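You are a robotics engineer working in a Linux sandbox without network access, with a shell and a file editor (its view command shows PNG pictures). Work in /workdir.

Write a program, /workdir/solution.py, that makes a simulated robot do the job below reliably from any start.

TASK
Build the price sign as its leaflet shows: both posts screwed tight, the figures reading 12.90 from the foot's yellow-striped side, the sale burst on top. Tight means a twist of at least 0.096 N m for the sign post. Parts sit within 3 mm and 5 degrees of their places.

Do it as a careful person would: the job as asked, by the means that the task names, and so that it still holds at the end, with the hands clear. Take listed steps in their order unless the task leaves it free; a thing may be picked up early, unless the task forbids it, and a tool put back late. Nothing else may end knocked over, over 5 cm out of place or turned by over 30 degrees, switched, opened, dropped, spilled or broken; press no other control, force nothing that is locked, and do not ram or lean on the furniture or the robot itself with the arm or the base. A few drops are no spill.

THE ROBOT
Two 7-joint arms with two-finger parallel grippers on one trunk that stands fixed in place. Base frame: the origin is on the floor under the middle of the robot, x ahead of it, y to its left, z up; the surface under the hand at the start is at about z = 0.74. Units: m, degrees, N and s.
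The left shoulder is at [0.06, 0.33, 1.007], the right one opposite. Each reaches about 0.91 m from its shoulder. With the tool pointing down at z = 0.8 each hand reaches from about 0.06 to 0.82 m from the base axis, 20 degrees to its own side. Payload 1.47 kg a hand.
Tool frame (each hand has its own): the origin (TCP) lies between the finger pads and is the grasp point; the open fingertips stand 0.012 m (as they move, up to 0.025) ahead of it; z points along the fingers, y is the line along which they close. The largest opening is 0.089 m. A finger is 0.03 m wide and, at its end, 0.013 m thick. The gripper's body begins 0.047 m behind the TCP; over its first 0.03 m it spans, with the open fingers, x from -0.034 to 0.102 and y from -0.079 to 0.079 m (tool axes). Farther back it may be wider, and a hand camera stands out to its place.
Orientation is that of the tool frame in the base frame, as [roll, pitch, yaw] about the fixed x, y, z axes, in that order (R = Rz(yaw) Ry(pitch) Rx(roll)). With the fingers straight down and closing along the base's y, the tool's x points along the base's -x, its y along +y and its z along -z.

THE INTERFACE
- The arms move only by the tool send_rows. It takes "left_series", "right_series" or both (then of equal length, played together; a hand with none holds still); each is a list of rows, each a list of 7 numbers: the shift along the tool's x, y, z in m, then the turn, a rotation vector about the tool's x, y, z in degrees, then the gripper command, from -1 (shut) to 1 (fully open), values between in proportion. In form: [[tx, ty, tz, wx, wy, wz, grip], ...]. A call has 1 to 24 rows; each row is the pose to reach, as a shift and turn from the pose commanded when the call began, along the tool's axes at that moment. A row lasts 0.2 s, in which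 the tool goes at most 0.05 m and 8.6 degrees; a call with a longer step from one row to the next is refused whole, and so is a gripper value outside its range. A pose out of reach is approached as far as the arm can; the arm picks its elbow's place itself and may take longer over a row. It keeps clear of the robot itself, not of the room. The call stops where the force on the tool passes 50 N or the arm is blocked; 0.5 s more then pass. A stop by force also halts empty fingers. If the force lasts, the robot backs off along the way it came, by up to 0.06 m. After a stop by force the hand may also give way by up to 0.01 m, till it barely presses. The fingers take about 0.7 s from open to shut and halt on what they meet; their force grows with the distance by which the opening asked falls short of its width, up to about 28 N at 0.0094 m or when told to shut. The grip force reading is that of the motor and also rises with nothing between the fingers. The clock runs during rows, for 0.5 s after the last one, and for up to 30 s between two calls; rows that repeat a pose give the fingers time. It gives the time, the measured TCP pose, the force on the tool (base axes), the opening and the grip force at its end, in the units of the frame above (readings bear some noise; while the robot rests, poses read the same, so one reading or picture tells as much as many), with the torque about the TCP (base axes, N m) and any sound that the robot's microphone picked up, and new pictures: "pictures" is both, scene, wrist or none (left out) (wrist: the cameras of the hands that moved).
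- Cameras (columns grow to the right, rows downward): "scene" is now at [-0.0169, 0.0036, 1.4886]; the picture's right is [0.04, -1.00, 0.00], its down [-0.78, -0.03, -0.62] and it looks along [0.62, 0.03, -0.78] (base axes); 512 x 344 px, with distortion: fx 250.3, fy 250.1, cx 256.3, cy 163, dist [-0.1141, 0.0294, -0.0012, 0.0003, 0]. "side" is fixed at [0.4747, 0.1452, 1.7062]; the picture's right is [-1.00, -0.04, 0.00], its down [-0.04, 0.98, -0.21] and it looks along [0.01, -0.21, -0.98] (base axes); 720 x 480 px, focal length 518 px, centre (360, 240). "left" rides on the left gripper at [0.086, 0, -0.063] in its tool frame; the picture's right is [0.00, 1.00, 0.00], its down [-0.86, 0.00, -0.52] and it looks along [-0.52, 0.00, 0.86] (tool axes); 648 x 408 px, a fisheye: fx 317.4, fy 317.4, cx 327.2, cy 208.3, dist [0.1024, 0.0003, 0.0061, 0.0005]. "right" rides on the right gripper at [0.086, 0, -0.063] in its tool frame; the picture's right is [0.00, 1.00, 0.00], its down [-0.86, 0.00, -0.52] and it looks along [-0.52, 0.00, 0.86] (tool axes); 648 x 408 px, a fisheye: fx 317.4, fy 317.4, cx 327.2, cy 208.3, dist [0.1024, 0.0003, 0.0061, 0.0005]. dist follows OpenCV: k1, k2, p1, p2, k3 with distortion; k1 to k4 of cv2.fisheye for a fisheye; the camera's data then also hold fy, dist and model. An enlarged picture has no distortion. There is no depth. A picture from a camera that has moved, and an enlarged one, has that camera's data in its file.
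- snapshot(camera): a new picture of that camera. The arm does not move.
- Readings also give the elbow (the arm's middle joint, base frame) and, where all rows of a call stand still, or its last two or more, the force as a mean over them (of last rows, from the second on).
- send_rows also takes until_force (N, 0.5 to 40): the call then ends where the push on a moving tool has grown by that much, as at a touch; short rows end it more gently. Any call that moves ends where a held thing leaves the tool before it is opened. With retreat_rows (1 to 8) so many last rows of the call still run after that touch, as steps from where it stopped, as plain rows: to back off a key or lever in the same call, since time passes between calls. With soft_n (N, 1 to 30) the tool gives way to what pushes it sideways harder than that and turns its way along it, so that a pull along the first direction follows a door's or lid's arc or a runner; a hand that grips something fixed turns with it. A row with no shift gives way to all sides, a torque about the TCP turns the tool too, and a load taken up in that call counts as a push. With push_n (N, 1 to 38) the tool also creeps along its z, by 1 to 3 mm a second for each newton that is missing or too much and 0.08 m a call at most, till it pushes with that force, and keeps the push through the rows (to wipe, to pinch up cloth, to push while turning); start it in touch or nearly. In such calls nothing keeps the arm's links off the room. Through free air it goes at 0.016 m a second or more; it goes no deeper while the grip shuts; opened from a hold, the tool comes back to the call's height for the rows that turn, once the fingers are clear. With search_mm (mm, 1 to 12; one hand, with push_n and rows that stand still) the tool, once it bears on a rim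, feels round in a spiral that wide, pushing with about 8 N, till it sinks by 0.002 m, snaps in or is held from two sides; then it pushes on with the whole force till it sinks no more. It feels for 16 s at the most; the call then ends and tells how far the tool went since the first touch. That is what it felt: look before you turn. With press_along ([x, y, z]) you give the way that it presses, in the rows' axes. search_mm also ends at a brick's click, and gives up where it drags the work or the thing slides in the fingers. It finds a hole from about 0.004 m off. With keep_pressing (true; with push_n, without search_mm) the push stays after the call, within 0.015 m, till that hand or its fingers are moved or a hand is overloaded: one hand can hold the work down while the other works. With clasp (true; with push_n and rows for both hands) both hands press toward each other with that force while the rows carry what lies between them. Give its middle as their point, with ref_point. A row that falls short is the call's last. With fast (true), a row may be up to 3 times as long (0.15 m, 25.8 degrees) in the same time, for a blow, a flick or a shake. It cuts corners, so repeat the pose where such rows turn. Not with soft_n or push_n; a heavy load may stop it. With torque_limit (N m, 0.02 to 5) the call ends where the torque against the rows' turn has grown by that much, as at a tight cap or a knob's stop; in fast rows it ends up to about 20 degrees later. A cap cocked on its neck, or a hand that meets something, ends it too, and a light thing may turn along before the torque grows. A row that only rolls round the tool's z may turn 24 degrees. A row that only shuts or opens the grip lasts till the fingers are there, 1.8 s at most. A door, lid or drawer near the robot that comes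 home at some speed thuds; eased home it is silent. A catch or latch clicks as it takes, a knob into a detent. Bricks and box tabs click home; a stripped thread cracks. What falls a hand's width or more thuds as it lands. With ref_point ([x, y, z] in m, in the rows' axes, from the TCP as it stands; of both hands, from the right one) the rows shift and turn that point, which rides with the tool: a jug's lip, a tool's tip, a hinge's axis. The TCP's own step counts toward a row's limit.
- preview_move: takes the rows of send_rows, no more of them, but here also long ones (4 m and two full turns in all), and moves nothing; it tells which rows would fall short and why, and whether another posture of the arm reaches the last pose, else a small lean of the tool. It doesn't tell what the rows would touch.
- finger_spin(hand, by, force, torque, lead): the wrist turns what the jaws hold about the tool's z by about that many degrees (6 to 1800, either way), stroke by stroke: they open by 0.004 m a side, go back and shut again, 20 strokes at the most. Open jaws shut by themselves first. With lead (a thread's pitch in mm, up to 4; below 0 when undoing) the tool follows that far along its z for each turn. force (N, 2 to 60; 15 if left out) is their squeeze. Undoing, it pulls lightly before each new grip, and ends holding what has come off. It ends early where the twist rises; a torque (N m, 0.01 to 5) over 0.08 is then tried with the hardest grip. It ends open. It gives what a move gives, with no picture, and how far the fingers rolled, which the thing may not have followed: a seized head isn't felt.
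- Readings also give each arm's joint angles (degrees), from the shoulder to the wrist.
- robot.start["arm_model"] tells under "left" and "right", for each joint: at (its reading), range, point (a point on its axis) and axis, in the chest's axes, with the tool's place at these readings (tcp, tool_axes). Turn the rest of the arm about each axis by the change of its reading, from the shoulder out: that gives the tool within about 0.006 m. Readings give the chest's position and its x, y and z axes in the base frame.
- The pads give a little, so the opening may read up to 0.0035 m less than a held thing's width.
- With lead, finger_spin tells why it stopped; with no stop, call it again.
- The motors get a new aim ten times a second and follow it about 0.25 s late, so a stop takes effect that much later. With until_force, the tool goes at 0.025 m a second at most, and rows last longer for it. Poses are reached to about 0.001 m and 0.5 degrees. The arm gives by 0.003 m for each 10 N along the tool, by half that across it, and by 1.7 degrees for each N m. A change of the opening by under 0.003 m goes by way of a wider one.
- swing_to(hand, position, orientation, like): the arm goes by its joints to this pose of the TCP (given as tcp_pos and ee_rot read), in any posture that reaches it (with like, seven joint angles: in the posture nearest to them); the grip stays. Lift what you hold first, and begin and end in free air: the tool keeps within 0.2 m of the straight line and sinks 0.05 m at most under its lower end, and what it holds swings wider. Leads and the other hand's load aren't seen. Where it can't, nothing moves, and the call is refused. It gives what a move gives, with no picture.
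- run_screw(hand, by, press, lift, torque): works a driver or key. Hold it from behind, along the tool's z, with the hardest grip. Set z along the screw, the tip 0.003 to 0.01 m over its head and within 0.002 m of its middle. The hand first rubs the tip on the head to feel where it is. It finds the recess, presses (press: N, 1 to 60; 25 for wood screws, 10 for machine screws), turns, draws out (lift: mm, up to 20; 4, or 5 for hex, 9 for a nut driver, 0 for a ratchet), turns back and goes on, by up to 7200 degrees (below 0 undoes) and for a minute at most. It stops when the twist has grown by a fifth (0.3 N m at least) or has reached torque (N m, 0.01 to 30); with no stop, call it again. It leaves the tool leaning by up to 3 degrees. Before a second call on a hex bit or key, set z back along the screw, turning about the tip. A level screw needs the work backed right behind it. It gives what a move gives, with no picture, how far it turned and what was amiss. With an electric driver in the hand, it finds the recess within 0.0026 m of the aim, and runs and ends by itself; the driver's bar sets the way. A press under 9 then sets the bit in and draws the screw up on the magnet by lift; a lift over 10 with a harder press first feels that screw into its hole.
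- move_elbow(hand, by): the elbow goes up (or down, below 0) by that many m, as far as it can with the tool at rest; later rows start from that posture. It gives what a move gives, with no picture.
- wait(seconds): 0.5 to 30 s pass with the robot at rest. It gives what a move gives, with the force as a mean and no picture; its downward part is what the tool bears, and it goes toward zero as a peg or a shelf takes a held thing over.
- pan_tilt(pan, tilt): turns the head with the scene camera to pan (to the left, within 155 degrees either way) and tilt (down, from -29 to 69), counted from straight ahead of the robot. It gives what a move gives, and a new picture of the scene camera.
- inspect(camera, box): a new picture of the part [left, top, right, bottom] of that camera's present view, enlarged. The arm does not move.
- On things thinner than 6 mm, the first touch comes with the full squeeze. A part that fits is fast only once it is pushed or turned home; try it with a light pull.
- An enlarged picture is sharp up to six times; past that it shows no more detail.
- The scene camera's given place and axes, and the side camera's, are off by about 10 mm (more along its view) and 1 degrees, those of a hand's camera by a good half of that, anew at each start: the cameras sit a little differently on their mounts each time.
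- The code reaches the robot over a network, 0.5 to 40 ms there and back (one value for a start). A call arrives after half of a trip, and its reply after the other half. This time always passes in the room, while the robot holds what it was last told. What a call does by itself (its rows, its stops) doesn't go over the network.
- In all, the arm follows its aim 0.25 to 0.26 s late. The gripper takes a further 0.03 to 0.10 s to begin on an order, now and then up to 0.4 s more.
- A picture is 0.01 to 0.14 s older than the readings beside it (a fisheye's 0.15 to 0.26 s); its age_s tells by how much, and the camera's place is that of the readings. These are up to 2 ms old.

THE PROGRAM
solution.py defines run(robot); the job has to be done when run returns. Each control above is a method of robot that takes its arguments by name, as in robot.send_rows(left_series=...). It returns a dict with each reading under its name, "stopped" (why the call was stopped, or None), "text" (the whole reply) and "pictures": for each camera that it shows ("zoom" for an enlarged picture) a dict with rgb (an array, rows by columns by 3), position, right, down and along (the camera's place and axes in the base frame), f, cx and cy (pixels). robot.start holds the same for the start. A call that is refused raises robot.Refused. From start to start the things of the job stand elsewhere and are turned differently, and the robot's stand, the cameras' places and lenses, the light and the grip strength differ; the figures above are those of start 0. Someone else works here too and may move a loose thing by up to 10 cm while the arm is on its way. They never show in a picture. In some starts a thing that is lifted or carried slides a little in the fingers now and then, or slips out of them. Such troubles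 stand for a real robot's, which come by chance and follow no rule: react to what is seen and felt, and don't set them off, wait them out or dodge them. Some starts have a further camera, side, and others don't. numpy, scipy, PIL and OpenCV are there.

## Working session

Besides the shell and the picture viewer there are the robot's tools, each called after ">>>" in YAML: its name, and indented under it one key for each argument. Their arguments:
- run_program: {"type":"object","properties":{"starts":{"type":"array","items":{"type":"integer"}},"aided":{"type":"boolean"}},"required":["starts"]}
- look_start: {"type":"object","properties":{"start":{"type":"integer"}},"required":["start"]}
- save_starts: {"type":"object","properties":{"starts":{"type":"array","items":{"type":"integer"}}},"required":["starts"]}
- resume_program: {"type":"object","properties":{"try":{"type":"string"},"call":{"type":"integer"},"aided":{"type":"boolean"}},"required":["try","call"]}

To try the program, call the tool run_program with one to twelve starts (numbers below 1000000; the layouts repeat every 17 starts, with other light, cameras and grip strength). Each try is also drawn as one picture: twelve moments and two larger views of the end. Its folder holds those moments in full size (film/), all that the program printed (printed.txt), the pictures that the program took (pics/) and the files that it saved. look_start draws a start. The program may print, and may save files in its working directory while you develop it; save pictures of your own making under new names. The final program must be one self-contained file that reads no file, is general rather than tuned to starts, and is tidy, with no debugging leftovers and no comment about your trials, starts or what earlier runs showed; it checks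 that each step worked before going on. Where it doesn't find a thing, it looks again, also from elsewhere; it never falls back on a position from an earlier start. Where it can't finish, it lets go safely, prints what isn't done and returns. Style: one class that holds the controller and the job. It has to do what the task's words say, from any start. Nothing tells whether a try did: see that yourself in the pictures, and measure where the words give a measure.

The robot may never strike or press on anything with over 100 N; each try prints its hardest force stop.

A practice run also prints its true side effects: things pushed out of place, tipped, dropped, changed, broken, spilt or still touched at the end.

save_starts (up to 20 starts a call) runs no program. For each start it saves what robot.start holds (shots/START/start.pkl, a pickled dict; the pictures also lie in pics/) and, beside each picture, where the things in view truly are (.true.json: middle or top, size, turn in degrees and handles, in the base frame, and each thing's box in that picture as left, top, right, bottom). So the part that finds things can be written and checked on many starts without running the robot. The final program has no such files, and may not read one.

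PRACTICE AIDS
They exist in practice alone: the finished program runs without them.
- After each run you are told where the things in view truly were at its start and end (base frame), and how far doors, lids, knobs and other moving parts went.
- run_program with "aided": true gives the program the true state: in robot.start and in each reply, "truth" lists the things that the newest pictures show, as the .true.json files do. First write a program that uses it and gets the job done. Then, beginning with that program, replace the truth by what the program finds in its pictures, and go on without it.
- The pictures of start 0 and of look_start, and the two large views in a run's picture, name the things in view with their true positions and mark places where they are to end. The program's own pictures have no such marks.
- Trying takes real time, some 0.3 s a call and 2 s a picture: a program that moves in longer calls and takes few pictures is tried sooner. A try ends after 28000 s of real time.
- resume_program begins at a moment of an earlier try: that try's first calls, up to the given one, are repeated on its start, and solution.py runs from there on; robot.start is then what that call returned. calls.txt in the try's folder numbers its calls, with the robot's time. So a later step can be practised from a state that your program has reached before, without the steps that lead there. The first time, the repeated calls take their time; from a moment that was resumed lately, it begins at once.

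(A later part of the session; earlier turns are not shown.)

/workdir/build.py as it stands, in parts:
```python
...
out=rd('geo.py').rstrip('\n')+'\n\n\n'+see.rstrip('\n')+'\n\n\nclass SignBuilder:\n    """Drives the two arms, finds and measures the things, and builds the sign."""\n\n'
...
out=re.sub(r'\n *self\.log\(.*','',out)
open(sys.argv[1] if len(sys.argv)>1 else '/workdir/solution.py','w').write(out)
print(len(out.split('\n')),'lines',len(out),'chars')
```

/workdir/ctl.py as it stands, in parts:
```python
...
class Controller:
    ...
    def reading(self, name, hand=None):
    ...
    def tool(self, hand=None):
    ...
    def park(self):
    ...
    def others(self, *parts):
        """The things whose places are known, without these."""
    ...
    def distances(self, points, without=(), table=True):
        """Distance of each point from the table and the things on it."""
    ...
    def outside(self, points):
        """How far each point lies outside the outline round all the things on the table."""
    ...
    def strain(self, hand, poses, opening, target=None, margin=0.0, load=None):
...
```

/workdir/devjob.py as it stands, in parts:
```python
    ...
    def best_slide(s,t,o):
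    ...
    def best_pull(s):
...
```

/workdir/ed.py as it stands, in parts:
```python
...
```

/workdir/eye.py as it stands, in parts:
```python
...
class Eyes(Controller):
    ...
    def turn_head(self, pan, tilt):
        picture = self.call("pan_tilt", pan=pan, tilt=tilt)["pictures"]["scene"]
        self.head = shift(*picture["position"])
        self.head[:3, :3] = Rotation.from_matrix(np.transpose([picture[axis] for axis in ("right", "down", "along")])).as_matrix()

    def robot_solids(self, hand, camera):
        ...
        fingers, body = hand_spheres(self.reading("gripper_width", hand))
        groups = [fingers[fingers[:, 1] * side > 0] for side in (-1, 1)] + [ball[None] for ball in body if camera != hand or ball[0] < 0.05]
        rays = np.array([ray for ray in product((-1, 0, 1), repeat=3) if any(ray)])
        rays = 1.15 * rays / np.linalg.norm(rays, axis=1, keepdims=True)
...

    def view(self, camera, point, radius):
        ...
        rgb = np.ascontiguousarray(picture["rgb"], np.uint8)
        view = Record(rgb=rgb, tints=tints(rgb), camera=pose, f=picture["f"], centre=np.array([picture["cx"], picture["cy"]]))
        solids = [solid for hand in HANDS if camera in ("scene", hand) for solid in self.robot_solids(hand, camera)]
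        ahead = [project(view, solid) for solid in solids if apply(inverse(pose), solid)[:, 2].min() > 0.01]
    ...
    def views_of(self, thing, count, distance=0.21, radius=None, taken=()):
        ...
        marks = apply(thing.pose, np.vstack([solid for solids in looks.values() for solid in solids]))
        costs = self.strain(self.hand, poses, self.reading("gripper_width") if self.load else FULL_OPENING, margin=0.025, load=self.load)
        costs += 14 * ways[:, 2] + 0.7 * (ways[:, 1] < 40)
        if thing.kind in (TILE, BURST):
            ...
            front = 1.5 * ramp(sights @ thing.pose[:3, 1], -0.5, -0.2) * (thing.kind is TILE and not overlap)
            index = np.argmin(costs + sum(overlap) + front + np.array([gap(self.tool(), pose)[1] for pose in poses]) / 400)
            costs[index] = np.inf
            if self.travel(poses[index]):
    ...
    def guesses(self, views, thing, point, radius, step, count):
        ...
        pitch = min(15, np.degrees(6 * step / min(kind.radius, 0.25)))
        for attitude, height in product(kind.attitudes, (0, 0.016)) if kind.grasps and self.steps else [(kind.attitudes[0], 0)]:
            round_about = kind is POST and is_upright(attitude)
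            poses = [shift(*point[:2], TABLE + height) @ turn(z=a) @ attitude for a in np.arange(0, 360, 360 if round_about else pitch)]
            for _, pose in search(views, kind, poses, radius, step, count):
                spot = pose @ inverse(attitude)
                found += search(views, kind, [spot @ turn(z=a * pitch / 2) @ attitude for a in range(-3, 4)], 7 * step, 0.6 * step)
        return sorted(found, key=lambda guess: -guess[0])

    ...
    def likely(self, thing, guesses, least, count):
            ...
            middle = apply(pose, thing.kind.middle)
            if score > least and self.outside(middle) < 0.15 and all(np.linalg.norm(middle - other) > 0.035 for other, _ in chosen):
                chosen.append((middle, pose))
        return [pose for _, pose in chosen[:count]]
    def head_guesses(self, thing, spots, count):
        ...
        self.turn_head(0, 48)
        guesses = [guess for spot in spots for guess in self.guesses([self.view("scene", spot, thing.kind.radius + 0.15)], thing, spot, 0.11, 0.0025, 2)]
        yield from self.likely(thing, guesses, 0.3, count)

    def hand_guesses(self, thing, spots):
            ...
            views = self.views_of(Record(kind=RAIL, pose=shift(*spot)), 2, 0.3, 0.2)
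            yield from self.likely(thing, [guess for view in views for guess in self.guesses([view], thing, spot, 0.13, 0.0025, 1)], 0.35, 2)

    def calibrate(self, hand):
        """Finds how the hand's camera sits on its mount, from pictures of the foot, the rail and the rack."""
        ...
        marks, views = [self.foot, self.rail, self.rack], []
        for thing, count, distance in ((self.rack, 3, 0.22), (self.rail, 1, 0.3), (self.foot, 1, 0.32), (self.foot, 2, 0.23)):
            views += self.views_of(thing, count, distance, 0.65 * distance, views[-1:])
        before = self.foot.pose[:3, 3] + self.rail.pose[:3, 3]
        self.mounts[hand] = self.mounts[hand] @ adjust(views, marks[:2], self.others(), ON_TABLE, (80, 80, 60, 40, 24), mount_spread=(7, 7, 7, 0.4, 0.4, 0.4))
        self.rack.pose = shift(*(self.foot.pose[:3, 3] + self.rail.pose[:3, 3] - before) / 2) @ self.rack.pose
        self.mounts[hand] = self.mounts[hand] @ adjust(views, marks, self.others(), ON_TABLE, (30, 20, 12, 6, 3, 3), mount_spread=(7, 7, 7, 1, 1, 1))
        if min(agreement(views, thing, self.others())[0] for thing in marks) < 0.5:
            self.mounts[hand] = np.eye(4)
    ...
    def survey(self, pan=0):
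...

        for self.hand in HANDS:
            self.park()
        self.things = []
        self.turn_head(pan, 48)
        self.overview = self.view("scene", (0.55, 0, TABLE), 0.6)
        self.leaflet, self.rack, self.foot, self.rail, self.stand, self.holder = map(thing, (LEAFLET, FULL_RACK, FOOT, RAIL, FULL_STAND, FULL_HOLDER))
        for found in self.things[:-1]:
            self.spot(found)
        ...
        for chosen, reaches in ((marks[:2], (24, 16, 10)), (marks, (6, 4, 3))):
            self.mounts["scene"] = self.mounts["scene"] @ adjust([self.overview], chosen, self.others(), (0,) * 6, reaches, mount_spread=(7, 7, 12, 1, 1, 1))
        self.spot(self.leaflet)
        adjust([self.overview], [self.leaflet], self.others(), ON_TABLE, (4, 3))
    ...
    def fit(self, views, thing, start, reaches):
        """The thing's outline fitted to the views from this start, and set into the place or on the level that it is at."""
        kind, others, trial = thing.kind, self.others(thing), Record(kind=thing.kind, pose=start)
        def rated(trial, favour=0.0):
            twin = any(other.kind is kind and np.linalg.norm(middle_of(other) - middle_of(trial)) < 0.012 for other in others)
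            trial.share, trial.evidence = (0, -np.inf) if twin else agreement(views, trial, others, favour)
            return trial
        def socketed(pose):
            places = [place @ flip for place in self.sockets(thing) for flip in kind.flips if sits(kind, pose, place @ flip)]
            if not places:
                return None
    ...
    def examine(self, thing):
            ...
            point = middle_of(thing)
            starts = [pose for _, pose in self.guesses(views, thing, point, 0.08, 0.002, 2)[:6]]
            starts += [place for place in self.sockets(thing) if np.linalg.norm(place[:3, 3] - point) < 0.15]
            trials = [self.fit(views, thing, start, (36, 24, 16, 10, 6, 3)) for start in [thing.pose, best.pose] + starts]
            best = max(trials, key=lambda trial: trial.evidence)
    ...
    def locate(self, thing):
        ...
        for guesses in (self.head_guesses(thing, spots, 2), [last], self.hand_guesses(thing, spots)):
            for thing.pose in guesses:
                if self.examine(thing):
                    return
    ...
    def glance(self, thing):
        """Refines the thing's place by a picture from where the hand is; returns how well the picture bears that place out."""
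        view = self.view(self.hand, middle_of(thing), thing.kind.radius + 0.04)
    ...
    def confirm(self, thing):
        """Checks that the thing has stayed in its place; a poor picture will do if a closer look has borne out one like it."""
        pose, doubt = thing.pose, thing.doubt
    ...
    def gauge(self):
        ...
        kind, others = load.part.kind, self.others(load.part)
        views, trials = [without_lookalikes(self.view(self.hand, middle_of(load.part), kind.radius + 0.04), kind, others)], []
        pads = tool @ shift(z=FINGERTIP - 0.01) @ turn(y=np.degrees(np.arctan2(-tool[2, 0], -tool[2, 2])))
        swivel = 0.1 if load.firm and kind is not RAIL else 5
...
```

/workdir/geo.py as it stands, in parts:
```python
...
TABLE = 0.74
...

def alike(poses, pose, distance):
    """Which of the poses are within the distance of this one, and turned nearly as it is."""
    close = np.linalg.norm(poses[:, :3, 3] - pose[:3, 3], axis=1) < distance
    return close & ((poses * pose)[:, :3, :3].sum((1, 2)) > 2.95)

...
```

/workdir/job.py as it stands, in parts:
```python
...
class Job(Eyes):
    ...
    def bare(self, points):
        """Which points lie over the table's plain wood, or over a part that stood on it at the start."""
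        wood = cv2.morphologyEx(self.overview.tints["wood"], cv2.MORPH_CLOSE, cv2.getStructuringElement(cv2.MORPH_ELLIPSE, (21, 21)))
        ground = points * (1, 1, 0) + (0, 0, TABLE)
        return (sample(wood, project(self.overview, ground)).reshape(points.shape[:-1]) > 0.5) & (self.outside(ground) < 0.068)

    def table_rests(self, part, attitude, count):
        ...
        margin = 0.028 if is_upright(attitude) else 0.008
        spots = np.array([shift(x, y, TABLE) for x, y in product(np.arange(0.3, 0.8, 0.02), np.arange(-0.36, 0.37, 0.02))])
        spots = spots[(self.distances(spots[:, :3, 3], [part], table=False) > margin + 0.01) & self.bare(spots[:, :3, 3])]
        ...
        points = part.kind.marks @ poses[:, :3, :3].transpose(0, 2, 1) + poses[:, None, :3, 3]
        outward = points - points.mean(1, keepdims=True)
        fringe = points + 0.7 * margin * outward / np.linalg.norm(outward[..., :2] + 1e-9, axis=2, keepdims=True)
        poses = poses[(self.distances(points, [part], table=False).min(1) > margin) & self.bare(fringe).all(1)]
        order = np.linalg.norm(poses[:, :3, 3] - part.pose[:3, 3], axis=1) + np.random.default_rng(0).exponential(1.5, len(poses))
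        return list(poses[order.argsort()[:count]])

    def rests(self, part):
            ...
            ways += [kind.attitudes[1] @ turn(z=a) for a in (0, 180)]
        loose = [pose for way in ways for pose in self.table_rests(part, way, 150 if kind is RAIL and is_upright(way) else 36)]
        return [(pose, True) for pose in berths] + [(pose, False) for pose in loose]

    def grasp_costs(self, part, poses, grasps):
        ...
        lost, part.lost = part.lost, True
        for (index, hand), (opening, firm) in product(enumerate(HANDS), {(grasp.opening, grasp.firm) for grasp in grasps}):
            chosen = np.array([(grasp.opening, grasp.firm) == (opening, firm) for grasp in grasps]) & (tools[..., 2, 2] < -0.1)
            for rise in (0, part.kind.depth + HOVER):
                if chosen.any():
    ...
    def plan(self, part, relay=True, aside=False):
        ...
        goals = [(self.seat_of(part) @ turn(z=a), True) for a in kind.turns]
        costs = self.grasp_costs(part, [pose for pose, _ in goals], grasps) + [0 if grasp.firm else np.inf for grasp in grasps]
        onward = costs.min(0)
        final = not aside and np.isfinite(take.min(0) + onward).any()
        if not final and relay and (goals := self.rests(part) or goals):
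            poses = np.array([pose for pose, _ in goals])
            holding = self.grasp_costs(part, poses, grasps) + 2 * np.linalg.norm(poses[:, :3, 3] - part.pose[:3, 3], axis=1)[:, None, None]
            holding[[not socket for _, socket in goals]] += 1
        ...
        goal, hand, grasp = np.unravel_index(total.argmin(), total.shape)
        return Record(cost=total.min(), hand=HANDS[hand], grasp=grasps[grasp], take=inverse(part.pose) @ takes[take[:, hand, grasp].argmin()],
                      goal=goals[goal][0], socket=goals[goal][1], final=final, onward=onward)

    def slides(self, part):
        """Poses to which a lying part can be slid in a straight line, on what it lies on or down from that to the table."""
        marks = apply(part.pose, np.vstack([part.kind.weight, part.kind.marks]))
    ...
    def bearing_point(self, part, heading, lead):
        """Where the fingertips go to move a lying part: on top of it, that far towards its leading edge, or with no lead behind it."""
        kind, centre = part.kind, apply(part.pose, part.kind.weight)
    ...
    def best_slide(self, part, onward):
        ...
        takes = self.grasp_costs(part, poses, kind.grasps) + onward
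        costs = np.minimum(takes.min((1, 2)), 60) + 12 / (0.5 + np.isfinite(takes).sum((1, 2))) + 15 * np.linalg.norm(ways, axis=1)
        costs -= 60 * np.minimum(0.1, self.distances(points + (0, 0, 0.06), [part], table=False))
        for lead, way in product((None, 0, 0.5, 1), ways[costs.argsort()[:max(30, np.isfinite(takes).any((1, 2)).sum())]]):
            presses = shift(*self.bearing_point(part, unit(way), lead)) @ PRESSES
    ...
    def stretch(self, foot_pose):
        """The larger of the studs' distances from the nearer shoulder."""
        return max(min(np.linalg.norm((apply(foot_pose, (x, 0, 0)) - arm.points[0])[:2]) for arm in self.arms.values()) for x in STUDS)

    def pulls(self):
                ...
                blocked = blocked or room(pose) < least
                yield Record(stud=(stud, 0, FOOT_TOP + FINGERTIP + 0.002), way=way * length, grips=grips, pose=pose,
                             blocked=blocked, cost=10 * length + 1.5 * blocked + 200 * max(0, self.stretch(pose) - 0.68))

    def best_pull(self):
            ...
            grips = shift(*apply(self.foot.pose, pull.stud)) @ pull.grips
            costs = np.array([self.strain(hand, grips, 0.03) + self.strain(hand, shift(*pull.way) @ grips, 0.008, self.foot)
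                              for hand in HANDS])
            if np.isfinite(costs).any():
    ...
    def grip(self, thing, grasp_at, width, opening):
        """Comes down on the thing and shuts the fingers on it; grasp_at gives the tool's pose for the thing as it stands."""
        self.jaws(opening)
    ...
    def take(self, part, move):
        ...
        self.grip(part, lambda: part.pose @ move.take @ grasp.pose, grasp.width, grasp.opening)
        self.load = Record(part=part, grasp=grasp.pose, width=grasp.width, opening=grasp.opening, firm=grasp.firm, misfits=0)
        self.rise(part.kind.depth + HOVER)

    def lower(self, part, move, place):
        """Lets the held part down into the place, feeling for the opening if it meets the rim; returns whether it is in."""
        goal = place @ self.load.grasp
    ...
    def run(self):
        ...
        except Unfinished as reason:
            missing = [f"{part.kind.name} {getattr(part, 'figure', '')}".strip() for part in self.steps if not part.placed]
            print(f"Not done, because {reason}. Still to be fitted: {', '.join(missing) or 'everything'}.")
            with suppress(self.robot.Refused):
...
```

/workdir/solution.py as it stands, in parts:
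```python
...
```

```bash
cd /workdir; cat > /tmp/e2.py <<'EOF'
from ed import *
e='eye.py'
sub(e,'''        self.head = shift(*picture["position"])
        self.head[:3, :3] = Rotation.from_matrix(np.transpose([picture[axis] for axis in ("right", "down", "along")])).as_matrix()
''','''        axes = np.transpose([picture[axis] for axis in ("right", "down", "along")])
        self.head = shift(*picture["position"])
        self.head[:3, :3] = Rotation.from_matrix(axes).as_matrix()
''')
sub(e,'''for side in (-1, 1)] + [ball[None] for ball in body''','''for side in (-1, 1)]
        groups += [ball[None] for ball in body''')
sub(e,'''        view = Record(rgb=rgb, tints=tints(rgb), camera=pose, f=picture["f"], centre=np.array([picture["cx"], picture["cy"]]))
''','''        centre = np.array([picture["cx"], picture["cy"]])
        view = Record(rgb=rgb, tints=tints(rgb), camera=pose, f=picture["f"], centre=centre)
''')
sub(e,'''        costs = self.strain(self.hand, poses, self.reading("gripper_width") if self.load else FULL_OPENING, margin=0.025, load=self.load)
''','''        opening = self.reading("gripper_width") if self.load else FULL_OPENING
        costs = self.strain(self.hand, poses, opening, margin=0.025, load=self.load)
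''')
sub(e,'''            index = np.argmin(costs + sum(overlap) + front + np.array([gap(self.tool(), pose)[1] for pose in poses]) / 400)
''','''            turning = np.array([gap(self.tool(), pose)[1] for pose in poses]) / 400
            index = np.argmin(costs + sum(overlap) + front + turning)
''')
sub(e,'''        for attitude, height in product(kind.attitudes, (0, 0.016)) if kind.grasps and self.steps else [(kind.attitudes[0], 0)]:
            round_about = kind is POST and is_upright(attitude)
            poses = [shift(*point[:2], TABLE + height) @ turn(z=a) @ attitude for a in np.arange(0, 360, 360 if round_about else pitch)]
''','''        may_have_fallen = kind.grasps and self.steps
        for attitude, height in product(kind.attitudes, (0, 0.016)) if may_have_fallen else [(kind.attitudes[0], 0)]:
            yaws = [0] if kind is POST and is_upright(attitude) else np.arange(0, 360, pitch)
            poses = [shift(*point[:2], TABLE + height) @ turn(z=yaw) @ attitude for yaw in yaws]
''')
sub(e,'''                found += search(views, kind, [spot @ turn(z=a * pitch / 2) @ attitude for a in range(-3, 4)], 7 * step, 0.6 * step)
''','''                finer = [spot @ turn(z=a * pitch / 2) @ attitude for a in range(-3, 4)]
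                found += search(views, kind, finer, 7 * step, 0.6 * step)
''')
sub(e,'''            if score > least and self.outside(middle) < 0.15 and all(np.linalg.norm(middle - other) > 0.035 for other, _ in chosen):
''','''            apart = all(np.linalg.norm(middle - other) > 0.035 for other, _ in chosen)
            if score > least and apart and self.outside(middle) < 0.15:
''')
sub(e,'''        guesses = [guess for spot in spots for guess in self.guesses([self.view("scene", spot, thing.kind.radius + 0.15)], thing, spot, 0.11, 0.0025, 2)]
''','''        guesses = []
        for spot in spots:
            guesses += self.guesses([self.view("scene", spot, thing.kind.radius + 0.15)], thing, spot, 0.11, 0.0025, 2)
''')
sub(e,'''            yield from self.likely(thing, [guess for view in views for guess in self.guesses([view], thing, spot, 0.13, 0.0025, 1)], 0.35, 2)
''','''            guesses = [guess for view in views for guess in self.guesses([view], thing, spot, 0.13, 0.0025, 1)]
            yield from self.likely(thing, guesses, 0.35, 2)
''')
sub(e,'''        for thing, count, distance in ((self.rack, 3, 0.22), (self.rail, 1, 0.3), (self.foot, 1, 0.32), (self.foot, 2, 0.23)):
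''','''        looks = (self.rack, 3, 0.22), (self.rail, 1, 0.3), (self.foot, 1, 0.32), (self.foot, 2, 0.23)
        for thing, count, distance in looks:
''')
sub(e,'''        self.mounts[hand] = self.mounts[hand] @ adjust(views, marks[:2], self.others(), ON_TABLE, (80, 80, 60, 40, 24), mount_spread=(7, 7, 7, 0.4, 0.4, 0.4))
''','''        self.remount(hand, views, marks[:2], ON_TABLE, (80, 80, 60, 40, 24), (7, 7, 7, 0.4, 0.4, 0.4))
''')
sub(e,'''        self.mounts[hand] = self.mounts[hand] @ adjust(views, marks, self.others(), ON_TABLE, (30, 20, 12, 6, 3, 3), mount_spread=(7, 7, 7, 1, 1, 1))
''','''        self.remount(hand, views, marks, ON_TABLE, (30, 20, 12, 6, 3, 3), (7, 7, 7, 1, 1, 1))
''')
sub(e,'''    def calibrate(self, hand):''','''    def remount(self, camera, views, marks, spread, reaches, mount_spread):
        """Corrects the camera's place on its mount till its views fit the things."""
        move = adjust(views, marks, self.others(), spread, reaches, mount_spread=mount_spread)
        self.mounts[camera] = self.mounts[camera] @ move

    def calibrate(self, hand):''')
sub(e,'''        self.leaflet, self.rack, self.foot, self.rail, self.stand, self.holder = map(thing, (LEAFLET, FULL_RACK, FOOT, RAIL, FULL_STAND, FULL_HOLDER))
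''','''        self.leaflet, self.rack, self.foot, self.rail = map(thing, (LEAFLET, FULL_RACK, FOOT, RAIL))
        self.stand, self.holder = thing(FULL_STAND), thing(FULL_HOLDER)
''')
sub(e,'''            self.mounts["scene"] = self.mounts["scene"] @ adjust([self.overview], chosen, self.others(), (0,) * 6, reaches, mount_spread=(7, 7, 12, 1, 1, 1))
''','''            self.remount("scene", [self.overview], chosen, (0,) * 6, reaches, (7, 7, 12, 1, 1, 1))
''')
sub(e,'''        for self.hand in HANDS:
            self.park()
''','''        for hand in HANDS:
            self.hand = hand
            self.park()
''')
sub(e,'''"""The thing's outline fitted to the views from this start, and set into the place or on the level that it is at."""''',
'''"""The thing's outline fitted to the views from this pose, and set into the socket or on the level it is at."""''')
sub(e,'''            twin = any(other.kind is kind and np.linalg.norm(middle_of(other) - middle_of(trial)) < 0.012 for other in others)
''','''            twin = any(np.linalg.norm(middle_of(other) - middle_of(trial)) < 0.012
                       for other in others if other.kind is kind)
''')
sub(e,'''            places = [place @ flip for place in self.sockets(thing) for flip in kind.flips if sits(kind, pose, place @ flip)]
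''','''            places = [place @ flip for place, flip in product(self.sockets(thing), kind.flips)]
            places = [place for place in places if sits(kind, pose, place)]
''')
sub(e,'''            starts = [pose for _, pose in self.guesses(views, thing, point, 0.08, 0.002, 2)[:6]]
''','''            starts = [thing.pose, best.pose]
            starts += [pose for _, pose in self.guesses(views, thing, point, 0.08, 0.002, 2)[:6]]
''')
sub(e,'for start in [thing.pose, best.pose] + starts]','for start in starts]')
sub(e,'''            for thing.pose in guesses:
                if self.examine''','''            for guess in guesses:
                thing.pose = guess
                if self.examine''')
sub(e,'''"""Refines the thing's place by a picture from where the hand is; returns how well the picture bears that place out."""''',
'''"""Refines the thing's place by a picture from where the hand is; returns how well that bears the place out."""''')
sub(e,'''"""Checks that the thing has stayed in its place; a poor picture will do if a closer look has borne out one like it."""''',
'''"""Checks that the thing has stayed put; a poor picture will do if a closer look has borne out one like it."""''')
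sub(e,'''        views, trials = [without_lookalikes(self.view(self.hand, middle_of(load.part), kind.radius + 0.04), kind, others)], []
''','''        view = self.view(self.hand, middle_of(load.part), kind.radius + 0.04)
        views, trials = [without_lookalikes(view, kind, others)], []
''')

j='job.py'
sub(j,'''        wood = cv2.morphologyEx(self.overview.tints["wood"], cv2.MORPH_CLOSE, cv2.getStructuringElement(cv2.MORPH_ELLIPSE, (21, 21)))
''','''        disc = cv2.getStructuringElement(cv2.MORPH_ELLIPSE, (21, 21))
        wood = cv2.morphologyEx(self.overview.tints["wood"], cv2.MORPH_CLOSE, disc)
''')
sub(j,'''        return (sample(wood, project(self.overview, ground)).reshape(points.shape[:-1]) > 0.5) & (self.outside(ground) < 0.068)
''','''        wooden = sample(wood, project(self.overview, ground)).reshape(points.shape[:-1]) > 0.5
        return wooden & (self.outside(ground) < 0.068)
''')
swap(j,'        spots = np.array([shift(x, y, TABLE) for','        outward = points','''        spots = np.array([(x, y, TABLE) for x, y in product(np.arange(0.3, 0.8, 0.02), np.arange(-0.36, 0.37, 0.02))])
        spots = spots[(self.distances(spots, [part], table=False) > margin + 0.01) & self.bare(spots)]
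        ways = np.array([turn(z=yaw_of(self.rack.pose) + a) @ attitude for a in range(0, 360, 30)])
        poses = np.array([shift(*spot) @ ways for spot in spots]).reshape(-1, 4, 4)
        points = apply_each(poses, part.kind.marks)
''')
sub(j,'''        order = np.linalg.norm(poses[:, :3, 3] - part.pose[:3, 3], axis=1) + np.random.default_rng(0).exponential(1.5, len(poses))
''','''        order = spacing(poses, part.pose) + np.random.default_rng(0).exponential(1.5, len(poses))
''')
sub('geo.py','''def alike(poses, pose, distance):''','''def spacing(poses, pose):
    """How far each of the poses is from this one."""
    return np.linalg.norm(poses[:, :3, 3] - pose[:3, 3], axis=1)


def alike(poses, pose, distance):''')
sub('geo.py','''    close = np.linalg.norm(poses[:, :3, 3] - pose[:3, 3], axis=1) < distance
    return close & (''','''    return (spacing(poses, pose) < distance) & (''')
sub(j,'''        loose = [pose for way in ways for pose in self.table_rests(part, way, 150 if kind is RAIL and is_upright(way) else 36)]
''','''        loose = [pose for way in ways
                 for pose in self.table_rests(part, way, 150 if kind is RAIL and is_upright(way) else 36)]
''')
sub(j,'''        for (index, hand), (opening, firm) in product(enumerate(HANDS), {(grasp.opening, grasp.firm) for grasp in grasps}):
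            chosen = np.array([(grasp.opening, grasp.firm) == (opening, firm) for grasp in grasps]) & (tools[..., 2, 2] < -0.1)
''','''        styles = [(grasp.opening, grasp.firm) for grasp in grasps]
        for (index, hand), (opening, firm) in product(enumerate(HANDS), set(styles)):
            chosen = np.array([style == (opening, firm) for style in styles]) & (tools[..., 2, 2] < -0.1)
''')
sub(j,'''        costs = self.grasp_costs(part, [pose for pose, _ in goals], grasps) + [0 if grasp.firm else np.inf for grasp in grasps]
''','''        costs = self.grasp_costs(part, [pose for pose, _ in goals], grasps)
        costs[..., [not grasp.firm for grasp in grasps]] = np.inf
''')
sub(j,'2 * np.linalg.norm(poses[:, :3, 3] - part.pose[:3, 3], axis=1)[:, None, None]','2 * spacing(poses, part.pose)[:, None, None]')
sub(j,'''        return Record(cost=total.min(), hand=HANDS[hand], grasp=grasps[grasp], take=inverse(part.pose) @ takes[take[:, hand, grasp].argmin()],
                      goal=goals[goal][0], socket=goals[goal][1], final=final, onward=onward)
''','''        return Record(cost=total.min(), hand=HANDS[hand], grasp=grasps[grasp], final=final, onward=onward,
                      take=inverse(part.pose) @ takes[take[:, hand, grasp].argmin()],
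                      goal=goals[goal][0], socket=goals[goal][1])
''')
sub(j,'''"""Poses to which a lying part can be slid in a straight line, on what it lies on or down from that to the table."""''',
'''"""Poses to which a lying part can be slid straight, on what it lies on or down from that to the table."""''')
sub(j,'''"""Where the fingertips go to move a lying part: on top of it, that far towards its leading edge, or with no lead behind it."""''',
'''"""Where the fingertips go to move a lying part: on it, that far ahead of its centre; without a lead, behind it."""'''.replace('Where the fingertips go to move a lying part','Where the fingertips move a lying part'))
sub(j,'''        costs = np.minimum(takes.min((1, 2)), 60) + 12 / (0.5 + np.isfinite(takes).sum((1, 2))) + 15 * np.linalg.norm(ways, axis=1)
''','''        choices = np.isfinite(takes).sum((1, 2))
        costs = np.minimum(takes.min((1, 2)), 60) + 12 / (0.5 + choices) + 15 * np.linalg.norm(ways, axis=1)
''')
sub(j,'max(30, np.isfinite(takes).any((1, 2)).sum())','max(30, np.count_nonzero(choices))')
sub(j,'''        return max(min(np.linalg.norm((apply(foot_pose, (x, 0, 0)) - arm.points[0])[:2]) for arm in self.arms.values()) for x in STUDS)
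''','''        shoulders = np.array([arm.points[0][:2] for arm in self.arms.values()])
        return max(np.linalg.norm(apply(foot_pose, (x, 0, 0))[:2] - shoulders, axis=1).min() for x in STUDS)
''')
sub(j,'''                yield Record(stud=(stud, 0, FOOT_TOP + FINGERTIP + 0.002), way=way * length, grips=grips, pose=pose,
                             blocked=blocked, cost=10 * length + 1.5 * blocked + 200 * max(0, self.stretch(pose) - 0.68))
''','''                cost = 10 * length + 1.5 * blocked + 200 * max(0, self.stretch(pose) - 0.68)
                yield Record(stud=(stud, 0, FOOT_TOP + FINGERTIP + 0.002), way=way * length, grips=grips, pose=pose,
                             blocked=blocked, cost=cost)
''')
sub(j,'''            costs = np.array([self.strain(hand, grips, 0.03) + self.strain(hand, shift(*pull.way) @ grips, 0.008, self.foot)
''','''            ends = shift(*pull.way) @ grips
            costs = np.array([self.strain(hand, grips, 0.03) + self.strain(hand, ends, 0.008, self.foot)
''')
sub(j,'''"""Comes down on the thing and shuts the fingers on it; grasp_at gives the tool's pose for the thing as it stands."""''',
'''"""Comes down on the thing and shuts the fingers on it; grasp_at gives the tool's pose as the thing stands."""''')
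sub(j,'''        self.load = Record(part=part, grasp=grasp.pose, width=grasp.width, opening=grasp.opening, firm=grasp.firm, misfits=0)
''','''        self.load = Record(part=part, grasp=grasp.pose, width=grasp.width, opening=grasp.opening, firm=grasp.firm,
                           misfits=0)
''')
sub(j,'''"""Lets the held part down into the place, feeling for the opening if it meets the rim; returns whether it is in."""''',
'''"""Lowers the held part into the place, feeling for the opening if it meets the rim; returns whether it is in."""'''.replace('feeling for the opening if it meets the rim','feeling round if it meets the rim'))
sub(j,'''            missing = [f"{part.kind.name} {getattr(part, 'figure', '')}".strip() for part in self.steps if not part.placed]
''','''            missing = [f"tile {part.figure}" if part.kind is TILE else part.kind.name
                       for part in self.steps if not part.placed]
''')
EOF
PYTHONPATH=. python /tmp/e2.py; grep -n '.\{121,\}' geo.py see.py ctl.py eye.py job.py | cut -c1-200; python build.py /tmp/sol.py; python - <<'EOF'
import ast,re
s=open('/tmp/sol.py').read(); t=ast.parse(s)
names=[n.name for n in ast.walk(t) if isinstance(n,(ast.FunctionDef,ast.ClassDef))]
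names+=[x.id for n in t.body if isinstance(n,ast.Assign) for tt in n.targets for x in ast.walk(tt) if isinstance(x,ast.Name)]
for n in set(names):
    if len(re.findall(r'\b'+n+r'\b',s))<2: print('unused',n)
# unused locals
for f in ast.walk(t):
    if isinstance(f,ast.FunctionDef):
        st={x.id for x in ast.walk(f) if isinstance(x,ast.Name) and isinstance(x.ctx,ast.Store)}|{a.arg for a in f.args.args}
        ld={x.id for x in ast.walk(f) if isinstance(x,ast.Name) and isinstance(x.ctx,ast.Load)}
        u=st-ld-{'_'}
        if u: print(f.name,u)
EOF
```

```text
1641 lines 86262 chars
search {'score'}
rest_pose {'self'}
seat_of {'self'}
bearing_point {'self'}
```

```bash
cd /workdir; cat > teq.py <<'EOF'
import sys
if len(sys.argv)>1:
    sys.path.insert(0,sys.argv[1]); import geo,see,ctl,eye,job
from feas import *
import hashlib
out=[]
rng=np.random.default_rng(0)
for kind in ('tile','burst','rail','post'):
    for k,(f,j,t) in zip(range(2),states(kind)):
        _,_,vs=load(f,J)
        m=j.plan(t); out.append((kind,round(m.cost,5),m.goal.round(5).sum()))
        tr=j.fit(vs,t,t.pose,(24,12,6,3)); out.append((round(tr.share,5),tr.pose.round(5).sum()))
        g=j.guesses(vs,t,middle_of(t),.08,.002,2); out.append((round(float(g[0][0]),5),g[0][1].round(5).sum()))
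        t.pose=fallen(j,t,rng); m=j.plan(t); out.append((round(m.cost,5),m.goal.round(5).sum()))
        if kind=='tile':
            s=j.best_slide(t,m.onward); out.append(s and s.press.round(5).sum())
        if kind=='post' and k==0:
            p=j.best_pull(); out.append(p and round(p.cost,5)); out.append(round(j.stretch(j.foot.pose),6))
print(geo.__file__,hashlib.md5(repr(out).encode()).hexdigest()); print([str(o) for o in out])
EOF
(python teq.py old2 > /tmp/a.txt 2>&1 &  python teq.py > /tmp/b.txt 2>&1; wait); cut -c1-600 /tmp/a.txt /tmp/b.txt
```

```text
/workdir/old2/geo.py 163d3e8c3d0bdeb61712c811a704f877
["('tile', np.float64(0.04164), np.float64(2.94157))", '(np.float64(0.93336), np.float64(4.5681199999999995))', '(0.42522, np.float64(1.74926))', '(np.float64(18.17764), np.float64(1.73806))', '2.0068', "('tile', np.float64(0.19225), np.float64(2.98475))", '(np.float64(0.93291), np.float64(4.57502))', '(0.48103, np.float64(1.74798))', '(np.float64(inf), np.float64(4.5697))', '5.27464', "('burst', np.float64(2.02289), np.float64(4.0556399999999995))", '(np.float64(0.97558), np.float64(2.0999600000000003))', '(0.2753, np.float64(4.80777))', '(np.float64(18.02459), np.float64(2.0126100000000005))
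/workdir/geo.py 163d3e8c3d0bdeb61712c811a704f877
["('tile', np.float64(0.04164), np.float64(2.94157))", '(np.float64(0.93336), np.float64(4.5681199999999995))', '(0.42522, np.float64(1.74926))', '(np.float64(18.17764), np.float64(1.73806))', '2.0068', "('tile', np.float64(0.19225), np.float64(2.98475))", '(np.float64(0.93291), np.float64(4.57502))', '(0.48103, np.float64(1.74798))', '(np.float64(inf), np.float64(4.5697))', '5.27464', "('burst', np.float64(2.02289), np.float64(4.0556399999999995))", '(np.float64(0.97558), np.float64(2.0999600000000003))', '(0.2753, np.float64(4.80777))', '(np.float64(18.02459), np.float64(2.0126100000000005))
```

```bash
cd /workdir; python build.py; grep -n "log(\|import \|open(" solution.py; python -c "import solution"; cp solution.py v31.py
```

```text
1641 lines 86262 chars
2:from contextlib import suppress
3:from itertools import product
5:import cv2
6:import numpy as np
7:from scipy.optimize import linear_sum_assignment
8:from scipy.spatial.transform import Rotation
377:    logs = np.log(cv2.GaussianBlur(rgb.astype(np.float32), (0, 0), 0.8) + 4)
```

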